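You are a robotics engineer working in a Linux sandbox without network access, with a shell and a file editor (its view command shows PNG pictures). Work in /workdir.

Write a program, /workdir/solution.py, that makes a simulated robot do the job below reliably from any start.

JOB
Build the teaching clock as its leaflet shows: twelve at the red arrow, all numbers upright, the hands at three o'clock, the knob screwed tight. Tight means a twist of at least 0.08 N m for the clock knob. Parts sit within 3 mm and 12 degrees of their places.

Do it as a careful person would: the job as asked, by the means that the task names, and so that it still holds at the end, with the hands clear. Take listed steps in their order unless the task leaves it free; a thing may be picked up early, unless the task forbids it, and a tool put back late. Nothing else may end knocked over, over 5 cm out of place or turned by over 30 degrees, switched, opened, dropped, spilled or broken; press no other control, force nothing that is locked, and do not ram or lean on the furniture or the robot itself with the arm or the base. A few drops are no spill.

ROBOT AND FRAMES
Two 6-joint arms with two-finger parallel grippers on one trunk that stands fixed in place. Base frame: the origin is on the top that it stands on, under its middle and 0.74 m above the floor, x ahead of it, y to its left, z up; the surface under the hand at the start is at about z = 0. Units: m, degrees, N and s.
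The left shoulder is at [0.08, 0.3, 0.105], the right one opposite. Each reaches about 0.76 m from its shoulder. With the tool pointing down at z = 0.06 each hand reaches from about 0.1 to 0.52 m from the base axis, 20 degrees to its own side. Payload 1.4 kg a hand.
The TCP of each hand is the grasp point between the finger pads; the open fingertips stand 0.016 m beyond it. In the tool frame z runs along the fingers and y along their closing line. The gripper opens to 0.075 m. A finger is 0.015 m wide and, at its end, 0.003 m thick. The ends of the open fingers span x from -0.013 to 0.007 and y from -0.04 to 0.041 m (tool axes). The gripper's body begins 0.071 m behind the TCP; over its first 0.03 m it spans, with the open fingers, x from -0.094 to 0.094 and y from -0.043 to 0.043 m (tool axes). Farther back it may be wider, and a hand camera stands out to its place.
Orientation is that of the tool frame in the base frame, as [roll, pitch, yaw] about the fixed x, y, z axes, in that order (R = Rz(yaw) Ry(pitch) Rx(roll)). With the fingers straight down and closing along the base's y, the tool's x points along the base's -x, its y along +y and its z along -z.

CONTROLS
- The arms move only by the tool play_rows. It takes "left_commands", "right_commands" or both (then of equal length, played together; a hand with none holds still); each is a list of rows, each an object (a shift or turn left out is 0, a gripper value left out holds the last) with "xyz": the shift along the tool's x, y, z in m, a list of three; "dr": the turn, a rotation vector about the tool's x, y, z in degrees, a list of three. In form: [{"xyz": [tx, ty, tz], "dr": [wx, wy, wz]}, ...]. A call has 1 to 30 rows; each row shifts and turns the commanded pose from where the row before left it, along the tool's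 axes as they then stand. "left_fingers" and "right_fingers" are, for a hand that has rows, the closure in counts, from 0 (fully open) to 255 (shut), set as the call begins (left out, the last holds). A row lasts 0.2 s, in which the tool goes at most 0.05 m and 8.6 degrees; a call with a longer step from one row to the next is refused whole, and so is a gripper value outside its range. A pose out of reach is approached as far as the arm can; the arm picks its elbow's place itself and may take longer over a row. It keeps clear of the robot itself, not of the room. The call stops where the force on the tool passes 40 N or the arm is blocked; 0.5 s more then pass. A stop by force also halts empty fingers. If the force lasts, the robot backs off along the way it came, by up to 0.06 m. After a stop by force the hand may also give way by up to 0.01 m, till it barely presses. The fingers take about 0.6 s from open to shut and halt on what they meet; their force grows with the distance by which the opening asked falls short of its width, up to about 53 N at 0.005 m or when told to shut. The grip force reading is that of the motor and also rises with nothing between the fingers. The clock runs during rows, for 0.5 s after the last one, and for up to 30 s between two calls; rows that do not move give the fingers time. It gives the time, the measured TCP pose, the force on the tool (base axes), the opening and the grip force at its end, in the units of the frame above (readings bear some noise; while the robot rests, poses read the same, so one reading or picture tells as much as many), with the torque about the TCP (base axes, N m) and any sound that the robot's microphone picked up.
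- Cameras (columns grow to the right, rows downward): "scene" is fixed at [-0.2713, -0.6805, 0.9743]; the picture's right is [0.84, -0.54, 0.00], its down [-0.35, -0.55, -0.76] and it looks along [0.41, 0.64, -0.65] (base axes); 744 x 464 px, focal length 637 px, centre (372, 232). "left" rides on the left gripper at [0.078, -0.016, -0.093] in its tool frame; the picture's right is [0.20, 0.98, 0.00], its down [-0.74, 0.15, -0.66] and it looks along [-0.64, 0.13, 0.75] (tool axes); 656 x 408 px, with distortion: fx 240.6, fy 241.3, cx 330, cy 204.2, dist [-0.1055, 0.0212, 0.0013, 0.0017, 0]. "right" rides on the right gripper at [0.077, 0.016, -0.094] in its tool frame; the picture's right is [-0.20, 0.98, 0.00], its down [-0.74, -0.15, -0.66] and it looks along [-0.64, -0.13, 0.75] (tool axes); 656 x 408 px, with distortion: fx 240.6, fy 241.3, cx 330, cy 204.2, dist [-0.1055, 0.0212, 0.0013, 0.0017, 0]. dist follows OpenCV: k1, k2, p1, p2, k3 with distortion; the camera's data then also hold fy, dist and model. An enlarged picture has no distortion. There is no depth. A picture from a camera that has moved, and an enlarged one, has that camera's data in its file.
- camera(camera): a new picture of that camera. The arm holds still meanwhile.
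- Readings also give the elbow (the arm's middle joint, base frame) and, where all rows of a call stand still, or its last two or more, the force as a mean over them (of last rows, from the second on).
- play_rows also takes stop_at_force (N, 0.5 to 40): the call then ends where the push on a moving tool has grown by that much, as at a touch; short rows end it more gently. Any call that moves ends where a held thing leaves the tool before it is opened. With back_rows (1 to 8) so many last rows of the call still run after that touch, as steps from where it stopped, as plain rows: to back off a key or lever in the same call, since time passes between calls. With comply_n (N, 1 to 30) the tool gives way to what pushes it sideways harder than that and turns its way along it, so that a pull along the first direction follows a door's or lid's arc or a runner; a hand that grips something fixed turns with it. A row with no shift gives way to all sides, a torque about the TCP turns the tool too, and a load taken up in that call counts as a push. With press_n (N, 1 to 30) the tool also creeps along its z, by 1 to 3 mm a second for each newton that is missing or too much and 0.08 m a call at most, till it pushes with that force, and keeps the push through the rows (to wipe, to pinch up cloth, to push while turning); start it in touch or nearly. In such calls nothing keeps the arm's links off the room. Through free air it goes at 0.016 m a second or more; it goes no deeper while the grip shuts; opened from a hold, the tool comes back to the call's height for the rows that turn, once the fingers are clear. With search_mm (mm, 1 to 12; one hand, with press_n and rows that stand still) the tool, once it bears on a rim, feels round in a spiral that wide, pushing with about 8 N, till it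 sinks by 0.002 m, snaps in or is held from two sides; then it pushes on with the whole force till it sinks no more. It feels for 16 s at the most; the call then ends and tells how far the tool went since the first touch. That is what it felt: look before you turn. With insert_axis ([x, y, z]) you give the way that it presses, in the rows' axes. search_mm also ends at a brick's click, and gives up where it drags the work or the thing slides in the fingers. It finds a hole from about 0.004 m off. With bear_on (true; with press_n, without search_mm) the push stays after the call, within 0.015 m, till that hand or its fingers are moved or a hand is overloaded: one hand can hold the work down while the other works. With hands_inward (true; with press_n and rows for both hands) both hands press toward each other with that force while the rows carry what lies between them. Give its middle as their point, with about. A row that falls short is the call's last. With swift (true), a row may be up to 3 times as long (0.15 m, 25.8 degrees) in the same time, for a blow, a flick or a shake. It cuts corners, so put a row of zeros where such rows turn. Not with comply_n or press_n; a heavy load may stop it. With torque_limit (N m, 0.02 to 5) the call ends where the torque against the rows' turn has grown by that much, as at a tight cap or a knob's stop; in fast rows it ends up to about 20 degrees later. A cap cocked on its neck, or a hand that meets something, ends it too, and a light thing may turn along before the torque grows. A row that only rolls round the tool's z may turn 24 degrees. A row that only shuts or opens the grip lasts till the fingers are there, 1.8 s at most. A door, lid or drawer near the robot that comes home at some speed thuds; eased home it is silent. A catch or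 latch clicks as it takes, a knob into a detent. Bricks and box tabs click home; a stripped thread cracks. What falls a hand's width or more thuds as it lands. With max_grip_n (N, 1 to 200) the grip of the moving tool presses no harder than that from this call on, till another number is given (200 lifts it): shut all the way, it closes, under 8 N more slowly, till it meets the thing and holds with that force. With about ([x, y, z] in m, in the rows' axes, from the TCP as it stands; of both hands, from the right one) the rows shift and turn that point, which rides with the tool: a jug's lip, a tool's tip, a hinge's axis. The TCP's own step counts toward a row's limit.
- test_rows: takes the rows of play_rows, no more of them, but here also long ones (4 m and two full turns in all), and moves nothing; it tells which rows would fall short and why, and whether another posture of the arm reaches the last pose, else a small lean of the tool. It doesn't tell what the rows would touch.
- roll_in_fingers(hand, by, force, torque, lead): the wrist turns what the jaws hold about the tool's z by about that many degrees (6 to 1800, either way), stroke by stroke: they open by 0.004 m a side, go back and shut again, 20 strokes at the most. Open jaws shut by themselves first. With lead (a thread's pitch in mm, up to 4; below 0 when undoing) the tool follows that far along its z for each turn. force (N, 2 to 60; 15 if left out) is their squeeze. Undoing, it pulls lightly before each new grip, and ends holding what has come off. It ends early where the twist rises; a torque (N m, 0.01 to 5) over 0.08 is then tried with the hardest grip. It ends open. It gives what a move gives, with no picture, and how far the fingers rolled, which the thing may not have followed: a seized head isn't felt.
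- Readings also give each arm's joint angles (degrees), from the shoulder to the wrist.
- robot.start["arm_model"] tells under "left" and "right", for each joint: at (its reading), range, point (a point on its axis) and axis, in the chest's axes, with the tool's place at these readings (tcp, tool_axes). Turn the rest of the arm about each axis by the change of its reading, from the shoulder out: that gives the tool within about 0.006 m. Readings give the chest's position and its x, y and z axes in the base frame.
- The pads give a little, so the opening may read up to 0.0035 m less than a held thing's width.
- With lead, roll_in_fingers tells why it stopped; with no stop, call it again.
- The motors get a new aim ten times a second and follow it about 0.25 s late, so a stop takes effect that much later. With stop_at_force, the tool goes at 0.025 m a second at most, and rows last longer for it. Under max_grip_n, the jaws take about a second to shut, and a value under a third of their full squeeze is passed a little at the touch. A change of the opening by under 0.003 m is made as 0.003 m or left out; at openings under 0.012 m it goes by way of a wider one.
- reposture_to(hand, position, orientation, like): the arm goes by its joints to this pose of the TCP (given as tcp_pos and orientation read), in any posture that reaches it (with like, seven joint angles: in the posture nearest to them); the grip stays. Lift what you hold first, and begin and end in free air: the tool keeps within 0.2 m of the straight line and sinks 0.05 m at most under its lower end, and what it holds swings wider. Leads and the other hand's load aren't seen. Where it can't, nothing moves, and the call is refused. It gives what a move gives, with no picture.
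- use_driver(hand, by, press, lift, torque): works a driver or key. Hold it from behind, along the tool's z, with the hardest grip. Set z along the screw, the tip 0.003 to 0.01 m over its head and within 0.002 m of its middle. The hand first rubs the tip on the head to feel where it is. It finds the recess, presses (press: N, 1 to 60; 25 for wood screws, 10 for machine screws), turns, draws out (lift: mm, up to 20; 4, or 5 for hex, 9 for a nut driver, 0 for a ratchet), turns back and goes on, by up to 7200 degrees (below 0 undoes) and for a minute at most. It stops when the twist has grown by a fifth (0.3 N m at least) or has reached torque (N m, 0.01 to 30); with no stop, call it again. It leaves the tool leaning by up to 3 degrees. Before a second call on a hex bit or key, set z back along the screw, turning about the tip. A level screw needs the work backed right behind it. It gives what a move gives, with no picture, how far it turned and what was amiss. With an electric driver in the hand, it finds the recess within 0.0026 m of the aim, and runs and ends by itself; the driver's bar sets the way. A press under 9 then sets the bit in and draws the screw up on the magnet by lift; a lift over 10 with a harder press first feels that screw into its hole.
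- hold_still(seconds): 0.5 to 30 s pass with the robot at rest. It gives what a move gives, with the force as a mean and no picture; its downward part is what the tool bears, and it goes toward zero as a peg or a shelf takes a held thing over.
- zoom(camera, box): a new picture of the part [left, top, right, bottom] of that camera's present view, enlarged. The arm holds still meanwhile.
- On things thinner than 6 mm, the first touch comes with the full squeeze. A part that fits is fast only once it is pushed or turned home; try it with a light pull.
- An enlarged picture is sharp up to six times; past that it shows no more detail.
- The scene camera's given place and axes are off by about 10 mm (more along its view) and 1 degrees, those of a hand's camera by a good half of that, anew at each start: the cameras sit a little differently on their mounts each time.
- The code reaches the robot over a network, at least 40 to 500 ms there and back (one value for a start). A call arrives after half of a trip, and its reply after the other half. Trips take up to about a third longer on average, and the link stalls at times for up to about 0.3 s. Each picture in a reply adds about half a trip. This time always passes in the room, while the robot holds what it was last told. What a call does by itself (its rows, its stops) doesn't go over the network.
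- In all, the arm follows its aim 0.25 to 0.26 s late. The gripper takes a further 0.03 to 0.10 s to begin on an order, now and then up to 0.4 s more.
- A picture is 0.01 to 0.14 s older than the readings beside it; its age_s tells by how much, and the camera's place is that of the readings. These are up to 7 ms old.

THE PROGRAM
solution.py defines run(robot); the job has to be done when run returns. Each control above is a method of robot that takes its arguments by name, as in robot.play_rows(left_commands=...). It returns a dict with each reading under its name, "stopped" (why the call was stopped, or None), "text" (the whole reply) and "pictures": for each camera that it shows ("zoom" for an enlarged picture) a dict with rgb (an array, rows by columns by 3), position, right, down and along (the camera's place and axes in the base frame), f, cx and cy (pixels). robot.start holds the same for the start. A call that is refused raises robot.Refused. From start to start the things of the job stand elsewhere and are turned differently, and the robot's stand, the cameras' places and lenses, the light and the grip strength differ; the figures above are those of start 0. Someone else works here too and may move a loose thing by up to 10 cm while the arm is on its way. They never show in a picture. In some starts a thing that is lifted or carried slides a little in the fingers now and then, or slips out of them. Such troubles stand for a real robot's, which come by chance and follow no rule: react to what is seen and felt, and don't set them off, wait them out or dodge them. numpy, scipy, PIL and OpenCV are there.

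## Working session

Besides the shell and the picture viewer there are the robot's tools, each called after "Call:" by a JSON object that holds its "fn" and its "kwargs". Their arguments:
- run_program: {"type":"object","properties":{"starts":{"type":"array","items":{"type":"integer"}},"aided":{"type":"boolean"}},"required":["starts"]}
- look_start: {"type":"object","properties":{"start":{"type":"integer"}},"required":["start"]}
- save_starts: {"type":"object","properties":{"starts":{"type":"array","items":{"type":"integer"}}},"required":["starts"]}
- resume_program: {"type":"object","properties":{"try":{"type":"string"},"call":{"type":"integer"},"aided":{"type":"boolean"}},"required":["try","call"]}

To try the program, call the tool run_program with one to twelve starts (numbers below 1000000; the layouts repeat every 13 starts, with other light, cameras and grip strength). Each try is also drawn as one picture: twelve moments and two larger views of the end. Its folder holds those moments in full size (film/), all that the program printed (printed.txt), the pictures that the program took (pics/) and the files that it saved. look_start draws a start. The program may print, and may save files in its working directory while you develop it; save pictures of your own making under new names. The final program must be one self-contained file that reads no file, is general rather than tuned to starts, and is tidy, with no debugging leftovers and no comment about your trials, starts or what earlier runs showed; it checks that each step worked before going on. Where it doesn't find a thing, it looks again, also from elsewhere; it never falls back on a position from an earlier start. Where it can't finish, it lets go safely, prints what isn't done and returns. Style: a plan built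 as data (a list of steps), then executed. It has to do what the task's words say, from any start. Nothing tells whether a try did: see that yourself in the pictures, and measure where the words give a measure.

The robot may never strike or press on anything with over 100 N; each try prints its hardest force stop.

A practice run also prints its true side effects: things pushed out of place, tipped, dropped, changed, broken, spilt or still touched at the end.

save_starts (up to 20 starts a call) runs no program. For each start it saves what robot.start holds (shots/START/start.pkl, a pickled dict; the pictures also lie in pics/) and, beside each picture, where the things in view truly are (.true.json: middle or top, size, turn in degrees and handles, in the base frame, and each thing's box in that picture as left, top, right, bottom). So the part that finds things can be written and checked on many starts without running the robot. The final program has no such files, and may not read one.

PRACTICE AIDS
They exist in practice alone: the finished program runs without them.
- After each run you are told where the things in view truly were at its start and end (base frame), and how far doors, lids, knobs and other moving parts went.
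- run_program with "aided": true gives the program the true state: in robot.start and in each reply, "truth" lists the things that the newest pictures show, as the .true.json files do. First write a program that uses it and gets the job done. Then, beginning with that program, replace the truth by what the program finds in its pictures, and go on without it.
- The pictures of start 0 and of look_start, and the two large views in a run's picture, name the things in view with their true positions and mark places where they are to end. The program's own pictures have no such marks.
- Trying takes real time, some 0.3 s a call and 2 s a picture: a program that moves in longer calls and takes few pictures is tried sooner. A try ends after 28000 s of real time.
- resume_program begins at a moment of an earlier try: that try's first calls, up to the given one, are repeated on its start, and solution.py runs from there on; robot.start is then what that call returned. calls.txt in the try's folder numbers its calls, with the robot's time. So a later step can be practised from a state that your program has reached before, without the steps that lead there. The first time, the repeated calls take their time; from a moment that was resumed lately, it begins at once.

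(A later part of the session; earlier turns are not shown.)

Call:
{"fn": "run_program", "kwargs": {"starts": [82,83,84,85,86,87,88,89,90,91], "aided": false}}

```text
start 82: the program ran to its end; ended at 1441 s after 833 calls; force stops 0; side effects: none; picture: runs/046_start82/film.png
truly, at the start (base frame, m): clock board middle [0.418, 0.078, 0.025], turned -24.0 degrees; number one block middle [0.63, -0.259, 0.013], turned -97.0 degrees; number two block middle [0.175, -0.255, 0.013], turned 113.0 degrees; number three block middle [0.645, 0.157, 0.013], turned -144.0 degrees; number four block middle [0.213, -0.18, 0.013], turned 104.0 degrees; number five block middle [0.446, -0.179, 0.013], turned 61.0 degrees; number six block middle [0.701, 0.043, 0.013], turned 147.0 degrees; number seven block middle [0.098, -0.142, 0.013], turned 161.0 degrees; number eight block middle [0.664, -0.082, 0.013], turned 74.0 degrees; number nine block middle [0.214, 0.017, 0.013], turned -150.0 degrees; number ten block middle [0.326, -0.173, 0.013], turned 106.0 degrees; number eleven block middle [0.025, -0.144, 0.013], turned -113.0 degrees; number twelve block middle [0.088, 0.024, 0.013], turned 45.0 degrees; hour hand middle [0.211, -0.071, 0.005], turned -177.0 degrees; minute hand middle [0.779, 0.078, 0.005], turned 13.0 degrees; clock knob middle [0.214, 0.196, 0.008], turned -13.0 degrees
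truly, at the end (base frame, m): clock board middle [0.418, 0.082, 0.025], turned -26.0 degrees; number one block middle [0.496, 0.135, 0.022], turned -26.0 degrees; number two block middle [0.513, 0.089, 0.022], turned -25.0 degrees; number three block middle [0.503, 0.041, 0.022], turned -25.0 degrees; number four block middle [0.472, 0.003, 0.022], turned -25.0 degrees; number five block middle [0.426, -0.013, 0.022], turned -25.0 degrees; number six block middle [0.377, -0.004, 0.022], turned -26.0 degrees; number seven block middle [0.339, 0.028, 0.022], turned -26.0 degrees; number eight block middle [0.324, 0.074, 0.022], turned -26.0 degrees; number nine block middle [0.333, 0.123, 0.022], turned -26.0 degrees; number ten block middle [0.364, 0.16, 0.022], turned -26.0 degrees; number eleven block middle [0.411, 0.176, 0.022], turned -25.0 degrees; number twelve block middle [0.459, 0.167, 0.022], turned -26.0 degrees; hour hand middle [0.433, 0.075, 0.024], turned -115.0 degrees; minute hand middle [0.429, 0.107, 0.033], turned -24.0 degrees; clock knob middle [0.418, 0.082, 0.048], turned 75.0 degrees

start 83: the program ran to its end; ended at 731 s after 503 calls; force stops 0; side effects: none; picture: runs/046_start83/film.png
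truly, at the start (base frame, m): clock board middle [0.289, 0.383, 0.025], turned -86.0 degrees; number one block middle [0.322, 0.142, 0.013], turned 49.0 degrees; number two block middle [0.379, 0.646, 0.013], turned -46.0 degrees; number three block middle [0.218, 0.197, 0.013], turned 55.0 degrees; number four block middle [0.255, 0.751, 0.013], turned 31.0 degrees; number five block middle [0.475, 0.197, 0.013], turned -51.0 degrees; number six block middle [0.445, 0.057, 0.013], turned -35.0 degrees; number seven block middle [0.281, 0.573, 0.013], turned -152.0 degrees; number eight block middle [0.323, 0.209, 0.013], turned 72.0 degrees; number nine block middle [0.042, 0.438, 0.013], turned -110.0 degrees; number ten block middle [0.364, -0.015, 0.013], turned -55.0 degrees; number eleven block middle [0.501, 0.512, 0.013], turned 31.0 degrees; number twelve block middle [0.37, 0.581, 0.013], turned 74.0 degrees; hour hand middle [0.089, 0.549, 0.005], turned 176.0 degrees; minute hand middle [0.24, 0.008, 0.005], turned -101.0 degrees; clock knob middle [0.385, 0.806, 0.008], turned -46.0 degrees
truly, at the end (base frame, m): clock board middle [0.29, 0.383, 0.025], turned -87.0 degrees; number one block middle [0.374, 0.34, 0.022], turned -89.0 degrees; number two block middle [0.341, 0.304, 0.022], turned -86.0 degrees; number three block middle [0.293, 0.288, 0.022], turned -87.0 degrees; number four block middle [0.247, 0.299, 0.022], turned -87.0 degrees; number five block middle [0.21, 0.333, 0.022], turned -87.0 degrees; number six block middle [0.195, 0.379, 0.022], turned -88.0 degrees; number seven block middle [0.205, 0.427, 0.022], turned -87.0 degrees; number eight block middle [0.238, 0.463, 0.022], turned -88.0 degrees; number nine block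 middle [0.284, 0.478, 0.022], turned -87.0 degrees; number ten block middle [0.333, 0.468, 0.022], turned -89.0 degrees; number eleven block middle [0.37, 0.435, 0.022], turned -87.0 degrees; number twelve block middle [0.384, 0.387, 0.022], turned -87.0 degrees; hour hand middle [0.29, 0.367, 0.024], turned -178.0 degrees; minute hand middle [0.316, 0.386, 0.033], turned -86.0 degrees; clock knob middle [0.29, 0.383, 0.048], turned 29.0 degrees

start 84: the program ran to its end; ended at 778 s after 453 calls; force stops 0; side effects: none; picture: runs/046_start84/film.png
truly, at the start (base frame, m): clock board middle [0.35, 0.378, 0.025], turned -85.0 degrees; number one block middle [0.159, 0.265, 0.013], turned 91.0 degrees; number two block middle [0.116, 0.462, 0.013], turned 119.0 degrees; number three block middle [0.445, 0.133, 0.013], turned 28.0 degrees; number four block middle [0.072, 0.669, 0.013], turned 93.0 degrees; number five block middle [0.137, 0.071, 0.013], turned 77.0 degrees; number six block middle [0.323, 0.199, 0.013], turned 158.0 degrees; number seven block middle [0.264, 0.709, 0.013], turned 99.0 degrees; number eight block middle [0.258, 0.162, 0.013], turned -145.0 degrees; number nine block middle [0.446, 0.658, 0.013], turned -173.0 degrees; number ten block middle [0.152, 0.36, 0.013], turned 116.0 degrees; number eleven block middle [0.188, 0.802, 0.013], turned 104.0 degrees; number twelve block middle [0.271, 0.636, 0.013], turned 151.0 degrees; hour hand middle [0.194, 0.564, 0.005], turned 168.0 degrees; minute hand middle [0.288, 0.063, 0.005], turned -59.0 degrees; clock knob middle [0.296, 0.551, 0.008], turned -7.0 degrees
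truly, at the end (base frame, m): clock board middle [0.349, 0.378, 0.025], turned -85.0 degrees; number one block middle [0.436, 0.338, 0.022], turned -85.0 degrees; number two block middle [0.404, 0.301, 0.022], turned -84.0 degrees; number three block middle [0.357, 0.284, 0.022], turned -85.0 degrees; number four block middle [0.309, 0.292, 0.022], turned -85.0 degrees; number five block middle [0.272, 0.324, 0.022], turned -87.0 degrees; number six block middle [0.255, 0.37, 0.022], turned -85.0 degrees; number seven block middle [0.264, 0.419, 0.022], turned -85.0 degrees; number eight block middle [0.294, 0.456, 0.022], turned -85.0 degrees; number nine block middle [0.341, 0.473, 0.022], turned -85.0 degrees; number ten block middle [0.39, 0.464, 0.022], turned -85.0 degrees; number eleven block middle [0.427, 0.433, 0.022], turned -85.0 degrees; number twelve block middle [0.444, 0.387, 0.022], turned -85.0 degrees; hour hand middle [0.351, 0.362, 0.024], turned -175.0 degrees; minute hand middle [0.376, 0.382, 0.033], turned -84.0 degrees; clock knob middle [0.349, 0.378, 0.048], turned -54.0 degrees

start 85: the program ran to its end; ended at 852 s after 558 calls; force stops 0; side effects: none; picture: runs/046_start85/film.png
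truly, at the start (base frame, m): clock board middle [0.307, 0.156, 0.025], turned -136.0 degrees; number one block middle [0.017, 0.129, 0.013], turned 156.0 degrees; number two block middle [0.458, 0.397, 0.013], turned 61.0 degrees; number three block middle [0.045, -0.125, 0.013], turned -103.0 degrees; number four block middle [0.615, 0.379, 0.013], turned -74.0 degrees; number five block middle [-0.049, 0.079, 0.013], turned 160.0 degrees; number six block middle [0.131, 0.221, 0.013], turned 56.0 degrees; number seven block middle [0.162, 0.281, 0.013], turned 125.0 degrees; number eight block middle [0.208, -0.008, 0.013], turned -5.0 degrees; number nine block middle [0.312, 0.582, 0.013], turned 33.0 degrees; number ten block middle [0.153, 0.063, 0.013], turned -170.0 degrees; number eleven block middle [0.47, 0.288, 0.013], turned 22.0 degrees; hour hand middle [0.235, 0.501, 0.005], turned 90.0 degrees; minute hand middle [0.099, -0.046, 0.005], turned -125.0 degrees; clock knob middle [0.343, 0.358, 0.008], turned 168.0 degrees; teaching clock leaflet middle [0.59, 0.057, 0.133], turned -133.0 degrees
truly, at the end (base frame, m): clock board middle [0.308, 0.156, 0.025], turned -137.0 degrees; number one block middle [0.329, 0.064, 0.022], turned -138.0 degrees; number two block middle [0.28, 0.066, 0.022], turned -136.0 degrees; number three block middle [0.239, 0.092, 0.022], turned -137.0 degrees; number four block middle [0.215, 0.136, 0.022], turned -137.0 degrees; number five block middle [0.217, 0.185, 0.022], turned -137.0 degrees; number six block middle [0.244, 0.226, 0.022], turned -137.0 degrees; number seven block middle [0.287, 0.249, 0.022], turned -137.0 degrees; number eight block middle [0.336, 0.248, 0.022], turned -137.0 degrees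; number nine block middle [0.378, 0.221, 0.022], turned -137.0 degrees; number ten block middle [0.401, 0.177, 0.022], turned -137.0 degrees; number eleven block middle [0.399, 0.128, 0.022], turned -138.0 degrees; number twelve block middle [0.373, 0.087, 0.022], turned -136.0 degrees; hour hand middle [0.296, 0.146, 0.024], turned 133.0 degrees; minute hand middle [0.326, 0.136, 0.033], turned -139.0 degrees; clock knob middle [0.308, 0.156, 0.048], turned 37.0 degrees

start 86: the program ran to its end; ended at 605 s after 428 calls; force stops 0; side effects: none; picture: runs/046_start86/film.png
truly, at the start (base frame, m): clock board middle [0.361, 0.171, 0.025], turned -96.0 degrees; number one block middle [0.058, -0.1, 0.013], turned 29.0 degrees; number two block middle [0.122, 0.114, 0.013], turned -153.0 degrees; number three block middle [0.379, -0.015, 0.013], turned 38.0 degrees; number five block middle [0.183, 0.266, 0.013], turned 102.0 degrees; number six block middle [0.094, 0.014, 0.013], turned 121.0 degrees; number seven block middle [0.126, 0.51, 0.013], turned -74.0 degrees; number eight block middle [0.461, -0.067, 0.013], turned -124.0 degrees; number nine block middle [0.257, 0.558, 0.013], turned -104.0 degrees; number ten block middle [0.31, -0.021, 0.013], turned -176.0 degrees; number eleven block middle [0.492, 0.348, 0.013], turned 165.0 degrees; number twelve block middle [0.36, 0.435, 0.013], turned 11.0 degrees; hour hand middle [0.248, 0.372, 0.005], turned -24.0 degrees; minute hand middle [0.148, -0.116, 0.005], turned -69.0 degrees; clock knob middle [0.428, 0.367, 0.008], turned 143.0 degrees; long wall middle [0.307, -0.31, 0.041], turned -90.0 degrees
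truly, at the end (base frame, m): clock board middle [0.361, 0.171, 0.025], turned -96.0 degrees; number one block middle [0.439, 0.115, 0.022], turned -96.0 degrees; number two block middle [0.399, 0.085, 0.022], turned -95.0 degrees; number three block middle [0.351, 0.077, 0.022], turned -96.0 degrees; number four block middle [0.305, 0.094, 0.022], turned -96.0 degrees; number five block middle [0.275, 0.133, 0.022], turned -96.0 degrees; number six block middle [0.266, 0.181, 0.022], turned -96.0 degrees; number seven block middle [0.284, 0.227, 0.022], turned -96.0 degrees; number eight block middle [0.322, 0.259, 0.022], turned -96.0 degrees; number nine block middle [0.37, 0.266, 0.022], turned -96.0 degrees; number ten block middle [0.416, 0.248, 0.022], turned -96.0 degrees; number eleven block middle [0.447, 0.21, 0.022], turned -95.0 degrees; number twelve block middle [0.455, 0.162, 0.022], turned -96.0 degrees; hour hand middle [0.359, 0.155, 0.024], turned 175.0 degrees; minute hand middle [0.388, 0.169, 0.033], turned -96.0 degrees; clock knob middle [0.361, 0.171, 0.048], turned 46.0 degrees

start 87: the program ran to its end; ended at 1285 s after 742 calls; force stops 0; side effects: none; picture: runs/046_start87/film.png
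truly, at the start (base frame, m): clock board middle [0.344, -0.075, 0.025], turned -5.0 degrees; number one block middle [0.279, 0.129, 0.013], turned -122.0 degrees; number two block middle [0.736, -0.039, 0.013], turned -17.0 degrees; number three block middle [0.163, 0.132, 0.013], turned 100.0 degrees; number four block middle [0.453, 0.143, 0.013], turned 166.0 degrees; number five block middle [0.168, -0.116, 0.013], turned -40.0 degrees; number six block middle [0.359, 0.129, 0.013], turned 168.0 degrees; number seven block middle [0.598, 0.074, 0.013], turned -83.0 degrees; number eight block middle [0.08, -0.032, 0.013], turned -176.0 degrees; number nine block middle [0.794, 0.075, 0.013], turned -127.0 degrees; number ten block middle [0.232, 0.213, 0.013], turned -77.0 degrees; number eleven block middle [0.428, 0.228, 0.013], turned -117.0 degrees; number twelve block middle [0.553, 0.262, 0.013], turned 63.0 degrees; hour hand middle [0.545, 0.182, 0.005], turned 7.0 degrees; minute hand middle [0.031, 0.103, 0.005], turned 170.0 degrees; clock knob middle [0.566, -0.006, 0.008], turned 148.0 degrees
truly, at the end (base frame, m): clock board middle [0.343, -0.075, 0.025], turned -6.0 degrees; number one block middle [0.399, 0.002, 0.022], turned -6.0 degrees; number two block middle [0.429, -0.036, 0.022], turned -5.0 degrees; number three block middle [0.438, -0.084, 0.022], turned -5.0 degrees; number four block middle [0.421, -0.13, 0.022], turned -6.0 degrees; number five block middle [0.382, -0.162, 0.022], turned -5.0 degrees; number six block middle [0.334, -0.17, 0.022], turned -6.0 degrees; number seven block middle [0.288, -0.153, 0.022], turned -6.0 degrees; number eight block middle [0.256, -0.115, 0.022], turned -5.0 degrees; number nine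 block middle [0.249, -0.066, 0.022], turned -5.0 degrees; number ten block middle [0.266, -0.02, 0.022], turned -5.0 degrees; number eleven block middle [0.303, 0.011, 0.022], turned -5.0 degrees; number twelve block middle [0.353, 0.02, 0.022], turned -6.0 degrees; hour hand middle [0.36, -0.077, 0.024], turned -95.0 degrees; minute hand middle [0.346, -0.049, 0.033], turned -5.0 degrees; clock knob middle [0.343, -0.075, 0.048], turned -159.0 degrees

start 88: the program ran to its end; ended at 1006 s after 578 calls; force stops 0; side effects: none; picture: runs/046_start88/film.png
truly, at the start (base frame, m): clock board middle [0.345, -0.009, 0.025], turned -93.0 degrees; number one block middle [0.151, -0.017, 0.013], turned -112.0 degrees; number two block middle [0.281, 0.312, 0.013], turned 176.0 degrees; number three block middle [0.405, -0.197, 0.013], turned -35.0 degrees; number four block middle [0.184, 0.355, 0.013], turned 49.0 degrees; number five block middle [0.428, -0.261, 0.013], turned 52.0 degrees; number six block middle [0.292, -0.188, 0.013], turned -62.0 degrees; number seven block middle [0.266, 0.436, 0.013], turned 152.0 degrees; number eight block middle [0.036, -0.123, 0.013], turned -143.0 degrees; number nine block middle [0.369, 0.158, 0.013], turned 158.0 degrees; number ten block middle [0.488, -0.23, 0.013], turned 165.0 degrees; number eleven block middle [0.334, 0.26, 0.013], turned 82.0 degrees; number twelve block middle [0.109, 0.093, 0.013], turned -12.0 degrees; hour hand middle [0.223, 0.191, 0.005], turned -125.0 degrees; minute hand middle [0.213, -0.263, 0.005], turned -97.0 degrees; clock knob middle [0.537, 0.321, 0.008], turned 54.0 degrees
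truly, at the end (base frame, m): clock board middle [0.344, -0.01, 0.025], turned -94.0 degrees; number one block middle [0.424, -0.062, 0.022], turned -94.0 degrees; number two block middle [0.386, -0.094, 0.022], turned -93.0 degrees; number three block middle [0.337, -0.104, 0.022], turned -93.0 degrees; number four block middle [0.291, -0.088, 0.022], turned -94.0 degrees; number five block middle [0.259, -0.052, 0.022], turned -93.0 degrees; number six block middle [0.249, -0.004, 0.022], turned -94.0 degrees; number seven block middle [0.264, 0.043, 0.022], turned -93.0 degrees; number eight block middle [0.301, 0.076, 0.022], turned -94.0 degrees; number nine block middle [0.349, 0.085, 0.022], turned -94.0 degrees; number ten block middle [0.397, 0.069, 0.022], turned -93.0 degrees; number eleven block middle [0.429, 0.033, 0.022], turned -90.0 degrees; number twelve block middle [0.439, -0.016, 0.022], turned -95.0 degrees; hour hand middle [0.343, -0.025, 0.024], turned 177.0 degrees; minute hand middle [0.371, -0.011, 0.033], turned -94.0 degrees; clock knob middle [0.344, -0.01, 0.048], turned -115.0 degrees

start 89: the program ran to its end; ended at 851 s after 489 calls; force stops 0; side effects: none; picture: runs/046_start89/film.png
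truly, at the start (base frame, m): clock board middle [0.302, 0.157, 0.025], turned -97.0 degrees; number one block middle [0.166, -0.042, 0.013], turned 64.0 degrees; number two block middle [0.41, 0.548, 0.013], turned 119.0 degrees; number three block middle [0.33, -0.093, 0.013], turned 15.0 degrees; number four block middle [0.361, 0.496, 0.013], turned -86.0 degrees; number five block middle [0.251, -0.094, 0.013], turned -77.0 degrees; number six block middle [0.494, -0.185, 0.013], turned -11.0 degrees; number seven block middle [0.492, 0.434, 0.013], turned 153.0 degrees; number eight block middle [0.112, -0.125, 0.013], turned -81.0 degrees; number nine block middle [0.508, 0.326, 0.013], turned 66.0 degrees; number ten block middle [0.528, -0.08, 0.013], turned -126.0 degrees; number eleven block middle [0.38, 0.359, 0.013], turned 71.0 degrees; number twelve block middle [0.084, 0.546, 0.013], turned -156.0 degrees; minute hand middle [0.217, -0.173, 0.005], turned -109.0 degrees; clock knob middle [0.258, 0.455, 0.008], turned -87.0 degrees; long wall middle [0.307, -0.31, 0.041], turned -90.0 degrees
truly, at the end (base frame, m): clock board middle [0.302, 0.157, 0.025], turned -97.0 degrees; number one block middle [0.377, 0.099, 0.022], turned -97.0 degrees; number two block middle [0.339, 0.07, 0.022], turned -96.0 degrees; number three block middle [0.289, 0.062, 0.022], turned -97.0 degrees; number four block middle [0.244, 0.081, 0.022], turned -97.0 degrees; number five block middle [0.214, 0.12, 0.022], turned -97.0 degrees; number six block middle [0.208, 0.17, 0.022], turned -97.0 degrees; number seven block middle [0.226, 0.215, 0.022], turned -98.0 degrees; number eight block middle [0.265, 0.245, 0.022], turned -97.0 degrees; number nine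 block middle [0.314, 0.252, 0.022], turned -98.0 degrees; number ten block middle [0.36, 0.232, 0.022], turned -97.0 degrees; number eleven block middle [0.389, 0.194, 0.022], turned -96.0 degrees; number twelve block middle [0.396, 0.145, 0.022], turned -98.0 degrees; hour hand middle [0.3, 0.141, 0.024], turned 173.0 degrees; minute hand middle [0.329, 0.154, 0.033], turned -97.0 degrees; clock knob middle [0.302, 0.157, 0.048], turned 149.0 degrees

start 90: the program ran to its end; ended at 722 s after 490 calls; force stops 0; side effects: none; picture: runs/046_start90/film.png
truly, at the start (base frame, m): clock board middle [0.342, 0.18, 0.025], turned -93.0 degrees; number one block middle [0.26, -0.047, 0.013], turned -146.0 degrees; number two block middle [0.162, 0.261, 0.013], turned -155.0 degrees; number three block middle [0.465, 0.008, 0.013], turned -24.0 degrees; number four block middle [0.445, 0.442, 0.013], turned -166.0 degrees; number five block middle [0.129, 0.169, 0.013], turned 117.0 degrees; number six block middle [0.058, -0.071, 0.013], turned 27.0 degrees; number seven block middle [0.226, 0.568, 0.013], turned 138.0 degrees; number eight block middle [0.452, -0.068, 0.013], turned 3.0 degrees; number nine block middle [0.306, 0.528, 0.013], turned -123.0 degrees; number ten block middle [0.468, -0.155, 0.013], turned 139.0 degrees; number eleven block middle [0.206, 0.452, 0.013], turned 169.0 degrees; number twelve block middle [0.117, 0.478, 0.013], turned -38.0 degrees; hour hand middle [0.318, 0.428, 0.005], turned 37.0 degrees; minute hand middle [0.215, -0.133, 0.005], turned -121.0 degrees; clock knob middle [0.514, 0.53, 0.008], turned -101.0 degrees
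truly, at the end (base frame, m): clock board middle [0.344, 0.181, 0.025], turned -95.0 degrees; number one block middle [0.422, 0.126, 0.022], turned -95.0 degrees; number two block middle [0.383, 0.095, 0.022], turned -96.0 degrees; number three block middle [0.336, 0.086, 0.022], turned -95.0 degrees; number four block middle [0.29, 0.103, 0.022], turned -95.0 degrees; number five block middle [0.258, 0.141, 0.022], turned -95.0 degrees; number six block middle [0.249, 0.189, 0.022], turned -96.0 degrees; number seven block middle [0.265, 0.236, 0.022], turned -95.0 degrees; number eight block middle [0.303, 0.267, 0.022], turned -95.0 degrees; number nine block middle [0.352, 0.276, 0.022], turned -95.0 degrees; number ten block middle [0.398, 0.258, 0.022], turned -95.0 degrees; number eleven block middle [0.429, 0.222, 0.022], turned -95.0 degrees; number twelve block middle [0.438, 0.173, 0.022], turned -95.0 degrees; hour hand middle [0.342, 0.165, 0.024], turned 175.0 degrees; minute hand middle [0.37, 0.177, 0.033], turned -98.0 degrees; clock knob middle [0.344, 0.181, 0.048], turned 99.0 degrees

start 91: the program ran to its end; ended at 749 s after 520 calls; force stops 0; side effects: none; picture: runs/046_start91/film.png
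truly, at the start (base frame, m): clock board middle [0.305, 0.127, 0.025], turned -93.0 degrees; number one block middle [0.469, -0.209, 0.013], turned 0.0 degrees; number two block middle [0.133, 0.547, 0.013], turned -51.0 degrees; number three block middle [0.309, -0.056, 0.013], turned 125.0 degrees; number four block middle [0.387, 0.418, 0.013], turned -154.0 degrees; number five block middle [0.155, -0.052, 0.013], turned 23.0 degrees; number six block middle [0.284, -0.121, 0.013], turned -107.0 degrees; number seven block middle [0.14, 0.257, 0.013], turned -173.0 degrees; number eight block middle [0.061, 0.101, 0.013], turned -133.0 degrees; number nine block middle [0.347, 0.33, 0.013], turned 145.0 degrees; number ten block middle [0.154, -0.137, 0.013], turned 4.0 degrees; number eleven block middle [0.206, 0.52, 0.013], turned 84.0 degrees; number twelve block middle [0.239, 0.614, 0.013], turned 82.0 degrees; minute hand middle [0.332, -0.255, 0.005], turned -132.0 degrees; clock knob middle [0.303, 0.56, 0.008], turned 8.0 degrees; long wall middle [0.257, -0.36, 0.041], turned -90.0 degrees
truly, at the end (base frame, m): clock board middle [0.305, 0.127, 0.025], turned -93.0 degrees; number one block middle [0.385, 0.076, 0.022], turned -93.0 degrees; number two block middle [0.348, 0.043, 0.022], turned -94.0 degrees; number three block middle [0.3, 0.032, 0.022], turned -93.0 degrees; number four block middle [0.253, 0.047, 0.022], turned -94.0 degrees; number five block middle [0.221, 0.084, 0.022], turned -94.0 degrees; number six block middle [0.211, 0.132, 0.022], turned -93.0 degrees; number seven block middle [0.225, 0.179, 0.022], turned -93.0 degrees; number eight block middle [0.262, 0.212, 0.022], turned -93.0 degrees; number nine block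 middle [0.311, 0.222, 0.022], turned -92.0 degrees; number ten block middle [0.357, 0.208, 0.022], turned -93.0 degrees; number eleven block middle [0.39, 0.171, 0.022], turned -93.0 degrees; number twelve block middle [0.4, 0.123, 0.022], turned -93.0 degrees; hour hand middle [0.305, 0.111, 0.024], turned 177.0 degrees; minute hand middle [0.332, 0.127, 0.033], turned -92.0 degrees; clock knob middle [0.305, 0.127, 0.048], turned -133.0 degrees
```

```bash
cd /workdir; for d in runs/046_*; do echo "== $d: $(cat $d/printed.txt | head -5)"; grep -i -c "slip\|left the tool\|thud" $d/calls.txt; done; ls runs/046_start82; tail -30 runs/046_start82/calls.txt | cut -c1-220
```

```text
== runs/046_start82: 
0
== runs/046_start83: 
0
== runs/046_start84: 
0
== runs/046_start85: 
0
== runs/046_start86: 
0
== runs/046_start87: 
0
== runs/046_start88: 
0
== runs/046_start89: 
0
== runs/046_start90: 
0
== runs/046_start91: 
0
calls.txt
film
film.png
pics
printed.txt
solution.py
804 1389.4 s play_rows
805 1391.8 s play_rows
806 1400.3 s play_rows
807 1401.8 s play_rows
808 1406.4 s play_rows
809 1406.5 s zoom
810 1407.4 s play_rows
811 1409.8 s play_rows
812 1414.6 s play_rows
813 1416.5 s play_rows
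814 1416.6 s zoom
815 1417.5 s play_rows
816 1420.2 s play_rows
817 1421.2 s play_rows
818 1422.6 s play_rows
819 1422.7 s zoom
820 1423.6 s play_rows
821 1426.2 s play_rows
822 1427.3 s play_rows
823 1428.5 s play_rows
824 1428.6 s zoom
825 1429.5 s play_rows
826 1432.1 s play_rows
827 1433.1 s play_rows
828 1434.5 s play_rows
829 1435.8 s play_rows
830 1435.9 s zoom
831 1438.0 s play_rows
832 1438.0 s zoom
833 1441.2 s play_rows
```

View /workdir/runs/046_start82/film.png

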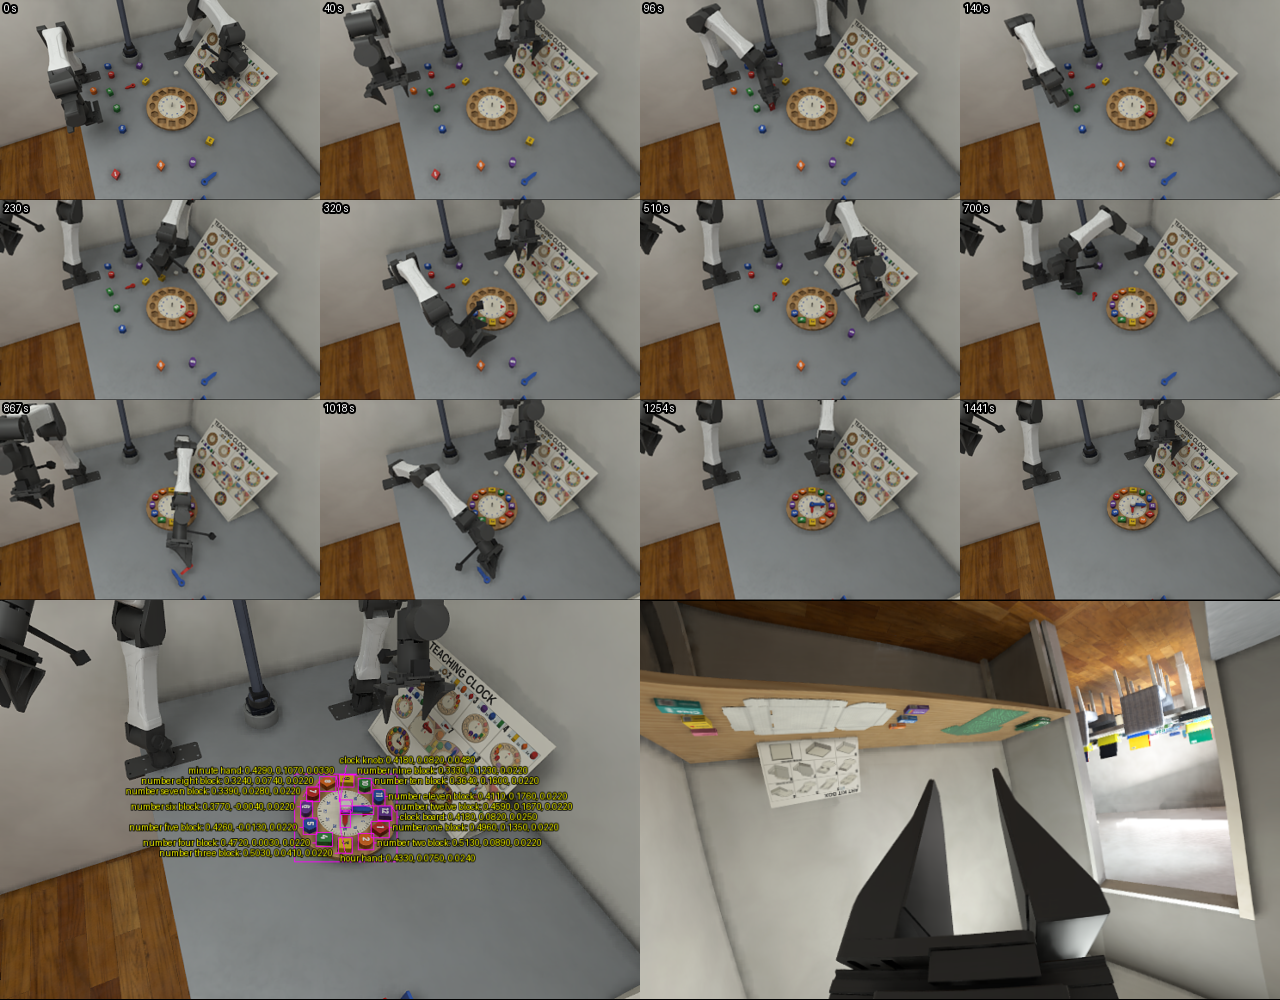

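```bash
cd /workdir && sed -n 2790,2946p solution.py
```

```text
        self.shunned.append((hand.name, hand.solve(self.board @ shape.seat @ inv(held))))
        return Trouble(f"the {shape.name} {words}")

    def turned_seat(self, hand):
        """The held part's seat in the board's frame: the minute hand's set back, the knob's turned to suit the arm."""
        shape, held = hand.load
        seats = np.array([shape.seat @ flat(0, 0, KNOB_DRAG if shape is MINUTE_HAND else 0)])
        if shape is KNOB:
            seats = np.array([shape.seat @ flat(0, 0, yaw, THREAD_LENGTH) for yaw in np.arange(24) * 15 * RAD])
        poses = self.board @ seats @ inv(held)
        cost = posture_cost(self.space(hand, hand.opening + 0.002), flat(0, 0, 0, 0.002) @ poses)
        if np.isinf(cost.min()):
            raise self.seating_trouble(hand, "can't be seated as it is held")
        return seats[(cost + abs(np.nan_to_num(hand.solve(poses)[:, 5]))).argmin()]

    def align(self, hand, mouth):
        """Brings the held part to just over the mouth of its seat, by eye; gives the seat and the tool's pose."""
        now = None
        for _ in range(8):
            seat = self.turned_seat(hand)
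            aim = shifted(seat, dz=mouth + 0.005 - seat[2, 3])
            miss = step_of(inv(aim) @ (inv(self.board) @ hand.pose @ hand.load[1] if now is None else now))
            if norm(miss[:2]) > 0.012 or norm(miss[3:]) > 35 * RAD:
                over = self.board @ shifted(seat, dz=max(mouth + 0.015, POST_TOP + 0.009) - seat[2, 3])
                grip = inv(hand.load[1])
                self.go(hand, hand.solve(over @ grip), onward=hand.solve(self.board @ aim @ grip))
            elif now is not None:
                if norm(miss[:2]) < 0.0025 and abs(miss[2]) < 0.003 and norm(miss[3:]) < 2 * RAD:
                    return seat, self.carried_to(hand, now, aim)
                hand.reach(self.carried_to(hand, now, aim), 0.003, pace=0.2)
            now = self.sight_seat(hand)
            if now is None:
                self.find_board()
        raise self.seating_trouble(hand, "does not come over its place")

    def insert(self, hand):
        """Lowers the held part into its seat; where it meets a rim, tries again a little to the side."""
        shape = hand.load[0]
        mouth, play = (BOARD_TOP, 0.003) if shape in BLOCKS else (POST_TOP, 0.006)
        for _ in range(3):
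            seat, goal = self.align(hand, mouth)
            depth = mouth - seat[2, 3]
            hand.glide([shifted(goal, dz=-0.002), shifted(goal, dz=-depth - 0.0065)], 0.06, stop_at_force=TOUCH)
            for taps_left in range(4, -1, -1):
                self.calibration.loosen_board(0.002, RAD)
                now = self.sight_seat(hand, depth + 0.001 if shape in BLOCKS else 1e-4)
                if now is None:
                    raise Trouble("the board is not seen")
                miss = step_of(inv(seat) @ now)
                if norm(miss[:2]) < play and miss[2] < 0.003 and (shape not in BLOCKS or norm(miss[3:]) < 4 * RAD):
                    return
                if not taps_left or norm(miss[:2]) > 0.006 or norm(miss[3:]) > 4 * RAD:
                    break
                aside = -(self.board @ seat)[:2, :2] @ miss[:2]
                hand.tap(lift(unit(aside) * np.clip(norm(aside), 0.0012, 0.003), -miss[2] - 0.002))
            hand.reach(goal, 0.003, pace=0.15)
        raise self.seating_trouble(hand, "does not go into its place")

    def seat(self, shape):
        if shape in self.seated:
            return
        hand = self.fetch(shape)
        self.insert(hand)
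        self.let_go(hand)
        self.seated.append(shape)
        self.check([shape], hand)

    def check(self, shapes=None, hand=None):
        """Makes sure that the parts sit in their places; those that don't count as loose again."""
        found = self.sight_seated(list(self.seated) if shapes is None else shapes, hand)
        astray = [shape for shape, offset in found.items() if not is_home(shape, offset)]
        for shape in astray:
            self.lose(shape, self.board @ shape.seat)
        if astray:
            raise Trouble("out of place: " + ", ".join(shape.name for shape in astray))
        return found

    def orbit(self, hand, start, angle, pace, drop=0.0, **options):
        """Turns the tool, from start in the board's frame, about the post; tells why it stopped, if it did."""
        shares = np.linspace(0, 1, int(abs(angle) / (3 * RAD)) + 2)
        q = hand.solve(np.array([self.board @ flat(0, 0, share * angle, -share * drop) @ start for share in shares]))
        if not (joint_margin(q) > 0).all():
            raise Trouble(f"the {hand.name} arm has no room to turn")
        return hand.play(rows_through(np.concatenate([[hand.aim], forward(hand.name, q)]), pace), **options)

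    def plan_strokes(self):
        """The hand, its grip on the knob, and the first and last yaw of the longest clockwise stroke."""
        yaws = -np.arange(144) * 5 * RAD
        options = []
        for hand in self.hands:
            space = self.space(hand, KNOB_OPENING, [KNOB])
            for lean in LEANS:
                poses = np.array([self.board @ KNOB.seat @ flat(0, 0, yaw) @ knob_grip(lean) for yaw in yaws[:72]])
                q, cost = hand.solve(poses), np.tile(posture_cost(space, poses, self.shunned), 2)
                smooth = np.tile(abs(q - np.roll(q, 1, 0)).max(1) < 0.4, 2) & (cost < 3.5)
                for first in np.flatnonzero(cost[:72] < 3.5):
                    count = np.argmin(np.append(smooth[first + 1:][:round(LONGEST_STROKE / (5 * RAD))], False))
                    merit = count - 4 * cost[first:first + count + 1].mean() - abs(lean) / (2 * RAD) - hand.parked
                    options += [(merit, hand, knob_grip(lean), yaws[first], yaws[first + count])] * int(count >= 6)
        if not options:
            raise Trouble("no hand can turn the knob")
        return max(options, key=lambda option: option[0])[1:]

    def tighten(self):
        """Screws the knob down, stroke by stroke, until it resists three times running and is at its seat."""
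        def pose(yaw):
            return KNOB.seat @ flat(0, 0, yaw, THREAD_LENGTH / 2) @ grip

        self.seat(KNOB)
        hand, grip, first, last = self.plan_strokes()
        start = self.board @ pose(first)
        self.go(hand, hand.solve(shifted(start, dz=0.025)), KNOB_OPENING + 0.01, hand.solve(start))
        yaw, total, stalls, firm = first, 0.0, 0, False
        while total < 4 * np.pi * THREAD_LENGTH / THREAD_PITCH and stalls < 3:
            self.calibration.loosen_board(0.001, RAD)
            self.sight_board(hand, cube(apply(self.board, (0, 0, 0.04)), 0.06))
            hand.reach(self.board @ pose(yaw), 0.002, pace=0.2, opening=KNOB_OPENING)
            hand.wait(6, opening=0.0, max_grip_n=20 if firm else 15)
            if hand.opening < KNOB.radius:
                raise Trouble("the knob is not between the fingers")
            stroke = max(last - yaw, -45 * RAD) if firm else last - yaw
            firm = bool(self.orbit(hand, pose(yaw), stroke, 0.25 if firm else 0.7, -stroke / (2 * np.pi) * THREAD_PITCH,
                                   torque_limit=0.15 if firm else 0.1))
            turned = -stroke - wrap(yaw_of(inv(self.board) @ hand.pose @ inv(grip)) - yaw - stroke)
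            yaw, total = yaw - turned, total + abs(turned)
            stalls = stalls + 1 if firm and turned < 15 * RAD else 0
            hand.wait(3, opening=KNOB_OPENING)
            if stalls < 3 and yaw - last < min(40 * RAD, first - last - 5 * RAD):
                self.orbit(hand, pose(yaw), first - yaw, 1.0)
                yaw = first
        hand.rise(HOVER)
        if self.check([KNOB], hand)[KNOB][2, 3] > THREAD_LENGTH / 2:
            raise Trouble("the knob does not come down")

    def turn_pointer(self, shape, angle):
        """Takes the blade loosely between the fingers and turns it about the post by that angle."""
        point = np.array([0, 0.7 * shape.length])
        lowest = 0.003 if shape is HOUR_HAND else 0.001
        grips = [Grip(grip_at(point, yaw, lean, lowest), 0.015, (lean / (22 * RAD)) ** 2)
                 for yaw in (np.pi / 2, -np.pi / 2) for lean in LEANS]
        now = shape.seat @ flat(0, 0, -angle)
        cost = [sum(self.grip_costs(hand, shape, self.board @ T, grips, play)
                    for T in (now, shape.seat) for play in (0, 0.014)) for hand in self.hands]
        side, k = np.unravel_index(np.argmin(cost), np.shape(cost))
        if np.isinf(cost[side][k]):
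            raise Trouble(f"no hand can turn the {shape.name}")
        hand, start = self.hands[side], now @ grips[k].pose
        self.go(hand, hand.solve(shifted(self.board @ start, dz=HOVER)), 0.029, hand.solve(self.board @ start))
        self.sight_board(hand, cube(apply(self.board, (0, 0, 0.04)), 0.07))
        hand.reach(self.board @ start, 0.002, pace=0.2)
        hand.wait(3, opening=0.015)
        self.orbit(hand, start, angle, 0.1)
        hand.wait(3, opening=0.029)
        hand.rise(HOVER)
        self.calibration.loosen_board(0.002, 3 * RAD)

    def set_pointers(self):
```

```bash
cd /workdir && for d in runs/045_*; do echo "== $d"; grep -i "tighten\|orbit\|torque\|twist" $d/trace.txt 2>/dev/null | tail -6 | cut -c1-260; done
```

```text
== runs/045_start68
[495] orbit -41.13 {'torque_limit': 0.15} [-0.09, 0.05, 0.05]
[497] orbit 125.73 {} [-0.02, 0.04, -0.04]
[501] STOPPED stopped in row 3 (left hand): the torque grew by the amount asked; the commanded pose is now the measured one
[501] orbit -45.0 {'torque_limit': 0.15} [0.01, -0.02, -0.09]
[506] STOPPED stopped in row 3 (left hand): the torque grew by the amount asked; the commanded pose is now the measured one
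[506] orbit -45.0 {'torque_limit': 0.15} [0.02, 0.1, -0.11]
== runs/045_start69
[852] orbit -41.39 {'torque_limit': 0.15} [-0.04, 0.12, -0.11]
[854] orbit 128.84 {} [-0.02, 0.08, -0.07]
[858] STOPPED stopped in row 3 (left hand): the torque grew by the amount asked; the commanded pose is now the measured one
[858] orbit -45.0 {'torque_limit': 0.15} [0.09, 0.0, -0.02]
[863] STOPPED stopped in row 3 (left hand): the torque grew by the amount asked; the commanded pose is now the measured one
[863] orbit -45.0 {'torque_limit': 0.15} [0.05, 0.02, -0.04]
== runs/045_start70
[486] STOPPED stopped in row 5 (left hand): the torque grew by the amount asked; the commanded pose is now the measured one
[486] orbit -45.0 {'torque_limit': 0.15} [-0.03, -0.04, 0.01]
[491] STOPPED stopped in row 3 (left hand): the torque grew by the amount asked; the commanded pose is now the measured one
[491] orbit -45.0 {'torque_limit': 0.15} [-0.01, 0.04, -0.09]
[496] STOPPED stopped in row 3 (left hand): the torque grew by the amount asked; the commanded pose is now the measured one
[496] orbit -45.0 {'torque_limit': 0.15} [0.03, -0.01, -0.03]
== runs/045_start73
[501] STOPPED stopped in row 10 (left hand): the torque grew by the amount asked; the commanded pose is now the measured one
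[501] orbit -45.0 {'torque_limit': 0.15} [0.01, 0.09, -0.04]
[506] STOPPED stopped in row 3 (left hand): the torque grew by the amount asked; the commanded pose is now the measured one
[506] orbit -45.0 {'torque_limit': 0.15} [0.02, 0.06, -0.08]
[511] STOPPED stopped in row 3 (left hand): the torque grew by the amount asked; the commanded pose is now the measured one
[511] orbit -45.0 {'torque_limit': 0.15} [-0.06, 0.03, -0.12]
== runs/045_start74
[675] STOPPED stopped in row 7 (right hand): the torque grew by the amount asked; the commanded pose is now the measured one
[675] orbit -45.0 {'torque_limit': 0.15} [-0.02, 0.03, -0.09]
[680] STOPPED stopped in row 3 (right hand): the torque grew by the amount asked; the commanded pose is now the measured one
[680] orbit -45.0 {'torque_limit': 0.15} [-0.06, 0.0, 0.0]
[685] STOPPED stopped in row 3 (right hand): the torque grew by the amount asked; the commanded pose is now the measured one
[685] orbit -45.0 {'torque_limit': 0.15} [-0.02, -0.02, -0.01]
== runs/045_start75
[473] orbit -44.23 {'torque_limit': 0.15} [0.06, 0.03, -0.02]
[475] orbit 125.01 {} [-0.04, -0.03, -0.07]
[479] STOPPED stopped in row 3 (left hand): the torque grew by the amount asked; the commanded pose is now the measured one
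[479] orbit -45.0 {'torque_limit': 0.15} [0.07, 0.11, -0.1]
[484] STOPPED stopped in row 3 (left hand): the torque grew by the amount asked; the commanded pose is now the measured one
[484] orbit -45.0 {'torque_limit': 0.15} [0.14, 0.05, -0.12]
== runs/045_start76
[475] STOPPED stopped in row 10 (left hand): the torque grew by the amount asked; the commanded pose is now the measured one
[475] orbit -45.0 {'torque_limit': 0.15} [-0.02, 0.01, -0.08]
[480] STOPPED stopped in row 3 (left hand): the torque grew by the amount asked; the commanded pose is now the measured one
[480] orbit -45.0 {'torque_limit': 0.15} [-0.06, -0.06, -0.01]
[485] STOPPED stopped in row 3 (left hand): the torque grew by the amount asked; the commanded pose is now the measured one
[485] orbit -45.0 {'torque_limit': 0.15} [0.0, 0.04, -0.04]
== runs/045_start77
[473] STOPPED stopped in row 10 (left hand): the torque grew by the amount asked; the commanded pose is now the measured one
[473] orbit -45.0 {'torque_limit': 0.15} [0.03, 0.06, -0.12]
[478] STOPPED stopped in row 3 (left hand): the torque grew by the amount asked; the commanded pose is now the measured one
[478] orbit -45.0 {'torque_limit': 0.15} [0.0, 0.07, -0.02]
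[483] STOPPED stopped in row 3 (left hand): the torque grew by the amount asked; the commanded pose is now the measured one
[483] orbit -45.0 {'torque_limit': 0.15} [0.03, 0.03, -0.03]
== runs/045_start78
[493] STOPPED stopped in row 9 (left hand): the torque grew by the amount asked; the commanded pose is now the measured one
[493] orbit -45.0 {'torque_limit': 0.15} [0.05, 0.03, -0.06]
[498] STOPPED stopped in row 3 (left hand): the torque grew by the amount asked; the commanded pose is now the measured one
[498] orbit -45.0 {'torque_limit': 0.15} [0.02, 0.03, -0.04]
[503] STOPPED stopped in row 3 (left hand): the torque grew by the amount asked; the commanded pose is now the measured one
[503] orbit -45.0 {'torque_limit': 0.15} [-0.01, 0.02, -0.09]
== runs/045_start79
[444] STOPPED stopped in row 3 (left hand): the torque grew by the amount asked; the commanded pose is now the measured one
[444] orbit -45.0 {'torque_limit': 0.15} [-0.03, -0.03, 0.02]
[449] STOPPED stopped in row 3 (left hand): the torque grew by the amount asked; the commanded pose is now the measured one
[449] orbit -45.0 {'torque_limit': 0.15} [0.03, 0.03, -0.06]
[454] STOPPED stopped in row 3 (left hand): the torque grew by the amount asked; the commanded pose is now the measured one
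[454] orbit -45.0 {'torque_limit': 0.15} [0.0, -0.02, -0.06]
== runs/045_start80
== runs/045_start81
```

```bash
cd /workdir && ls dev tmp | head -150 | tr '\n' ' '; echo; grep -l -i "undo\|unscrew\|breakaway" dev/* tmp/*.py runs/*/solution.py 2>/dev/null | head; cat dev/restore.py dev/state.py dev/drop.py tmp/cfg.py dev/build.py
```

```text
dev: build.py cases.py dbg.py drag2.py dragtest.py drop.py dropall.py dry.py exp1.py exp2.py exp3.py exp4.py frict.py glyphs.py guard.py handlook.py kin0.py layouts.py lib.py probe1.py rec.py replay.py restore.py resume.py run7.py state.py stop1.py sub.py world.py  tmp: a.png b.png b1.py ba.py bposes.pkl bposes2.pkl cal.py cfg.py col.py e.py e1.py e2.py e3.py e4.py e5.py e6.py e7.py ed.py ed1.py ed2.py ed3.py ed4.py equiv.py f1.py fallback_024.py feas.py feas2.py feas3.py fl3.py flip1.py flip2.py fp.pkl g.py g1.py g2.py g3.py g4.py g5.pkl g5.py g6.py glyphs.pkl glyphs2.pkl glyphs3.pkl guard.pkl h1.py ins.py ins2.py k1.py k2.py k3.py k4.py kinlib.py kn1.py kn2.py kn3.py l1.pkl l1.py l2.pkl l2.py lay.py leg1.py lens2.py lens3.py m.py mem.py mont.py moves.py o.png ortho.py p1.py ptr.py q.py q2.py r1.py rec2.py rect.py room.py roomv.py s.py s1.py s2.py scenes0.png scenes1.png seated.py seated2.py selfcol.pkl sheet.py show.py solution_039.py solution_045.py src_033 src_035 state_038_start54_390.pkl t.py t2.py t3.py t4.py troubles.py v.py v1.py v2.py v3.py v4.py v5.py v6.py wb.py 
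# ---- development only: goes on from a saved state
_make_plan=make_plan
def make_plan(b):
    st=pickle.load(open(STATE,'rb')); by={s.name:s for s in SHAPES}
    vars(b.calibration).update(st['cal']); vars(b.room).update(st['room']); b.room.distance=None
    vars(b.scene).update(st['scene']); now=REC.robot.start
    for h,d in zip(b.hands,st['hands']): vars(h).update(d); h.read(now)
    b.loose={by[k]:T for k,T in st['loose'].items()}; b.seated=[by[k] for k in st['seated']]; b.strangers=st['strangers']; b.board_known=True
    plan=_make_plan(b); k=[i for i,s in enumerate(plan) if FROM in s.title][0]; rest=plan[k:]; titles=[s.title for s in rest]
    return [s._replace(needs=tuple(t for t in s.needs if t in titles[:i])) for i,s in enumerate(rest)]
_rinit=Recorder.__init__
def _init(s,robot):
    _rinit(s,robot); s.start=pickle.load(open(STATE,'rb'))['start']
Recorder.__init__=_init
"""python dev/state.py RUN CALL: saves the builder's state at that call to tmp/state_RUN_CALL.pkl"""
import sys; sys.path.insert(0,'/workdir/dev')
from replay import *
run,upto=sys.argv[1],int(sys.argv[2])
m,b=replay(run,upto)
plain=lambda o,skip=():{k:v for k,v in vars(o).items() if k not in skip}
st=dict(start=b.robot.start,cal=plain(b.calibration),room=plain(b.room,('views','distance')),
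  hands=[plain(h,('robot','calibration','load','reply')) for h in b.hands],scene=plain(b.scene,('robot','calibration')),
  loose={s.name:T for s,T in b.loose.items()},seated=[s.name for s in b.seated],strangers=b.strangers)
pickle.dump(st,open(f'/workdir/tmp/state_{run}_{upto}.pkl','wb')); print(st['loose'].keys(),st['seated'],st['cal'].keys(),b.robot.n)
# ---- development only: lets go of parts in mid carry
_getattr=Recorder.__getattr__
DROP=dict(left=None,done=[],rng=np.random.default_rng(int(time.time())))
def _arm(w,h,s,g):
    DROP['left']=None
    if DROP['done'].count(s.name)<DROPS.count(s.name) and is_upright(w.loose[s]): DROP['left']=FIXED[len(DROP['done'])] if len(DROP['done'])<len(globals().get('FIXED',())) else int(DROP['rng'].integers(*DROP_ROWS))
before(Handler,'pick',_arm)
def _dropping(s,name):
    call=_getattr(s,name)
    if name!='play_rows': return call
    def play(**k):
        side='left' if 'left_commands' in k else 'right'; rows=k[side+'_commands']
        hand=[h for h in BUILDER.hands if h.name==side][0]
        if not hand.load or DROP['left'] is None or 'stop_at_force' in k or side+'_fingers' in k: return call(**k)
        if DROP['left']>=len(rows): DROP['left']-=len(rows); return call(**k)
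        still=[{'xyz':[0,0,0],'dr':[0,0,0]}]; n=DROP['left']; DROP['left']=None; DROP['done'].append(hand.load[0].name)
        if n: call(**{side+'_commands':rows[:n]})
        call(**{side+'_commands':rows[n:n+1]+still*2,side+'_fingers':int(255*(1-(hand.opening+0.01)/0.075))})
        r=dict(call(**{side+'_commands':still*4,side+'_fingers':255})); r['stopped']='dropped'
        say('DROPPED',hand.load[0].name,np.array(r[side+'_tcp_pos'])*1000)
        hand.read(r); hand.aim=hand.reading
        return r
    return play
Recorder.__getattr__=_dropping
STATE='/workdir/tmp/state_038_start54_390.pkl'; FROM='put the knob'; DROPS=['knob']*6; DROP_ROWS=(6,19); PATIENCE=1500; FIXED=[18]
import glob,sys
s=''.join(open(f).read() for f in sorted(glob.glob('/workdir/src/*.py')))
for f in sys.argv[1:]: s+='\n\n'+open(f).read()
compile(s,'solution.py','exec'); open('/workdir/solution.py','w').write(s); print(len(s.splitlines()),'lines')
```

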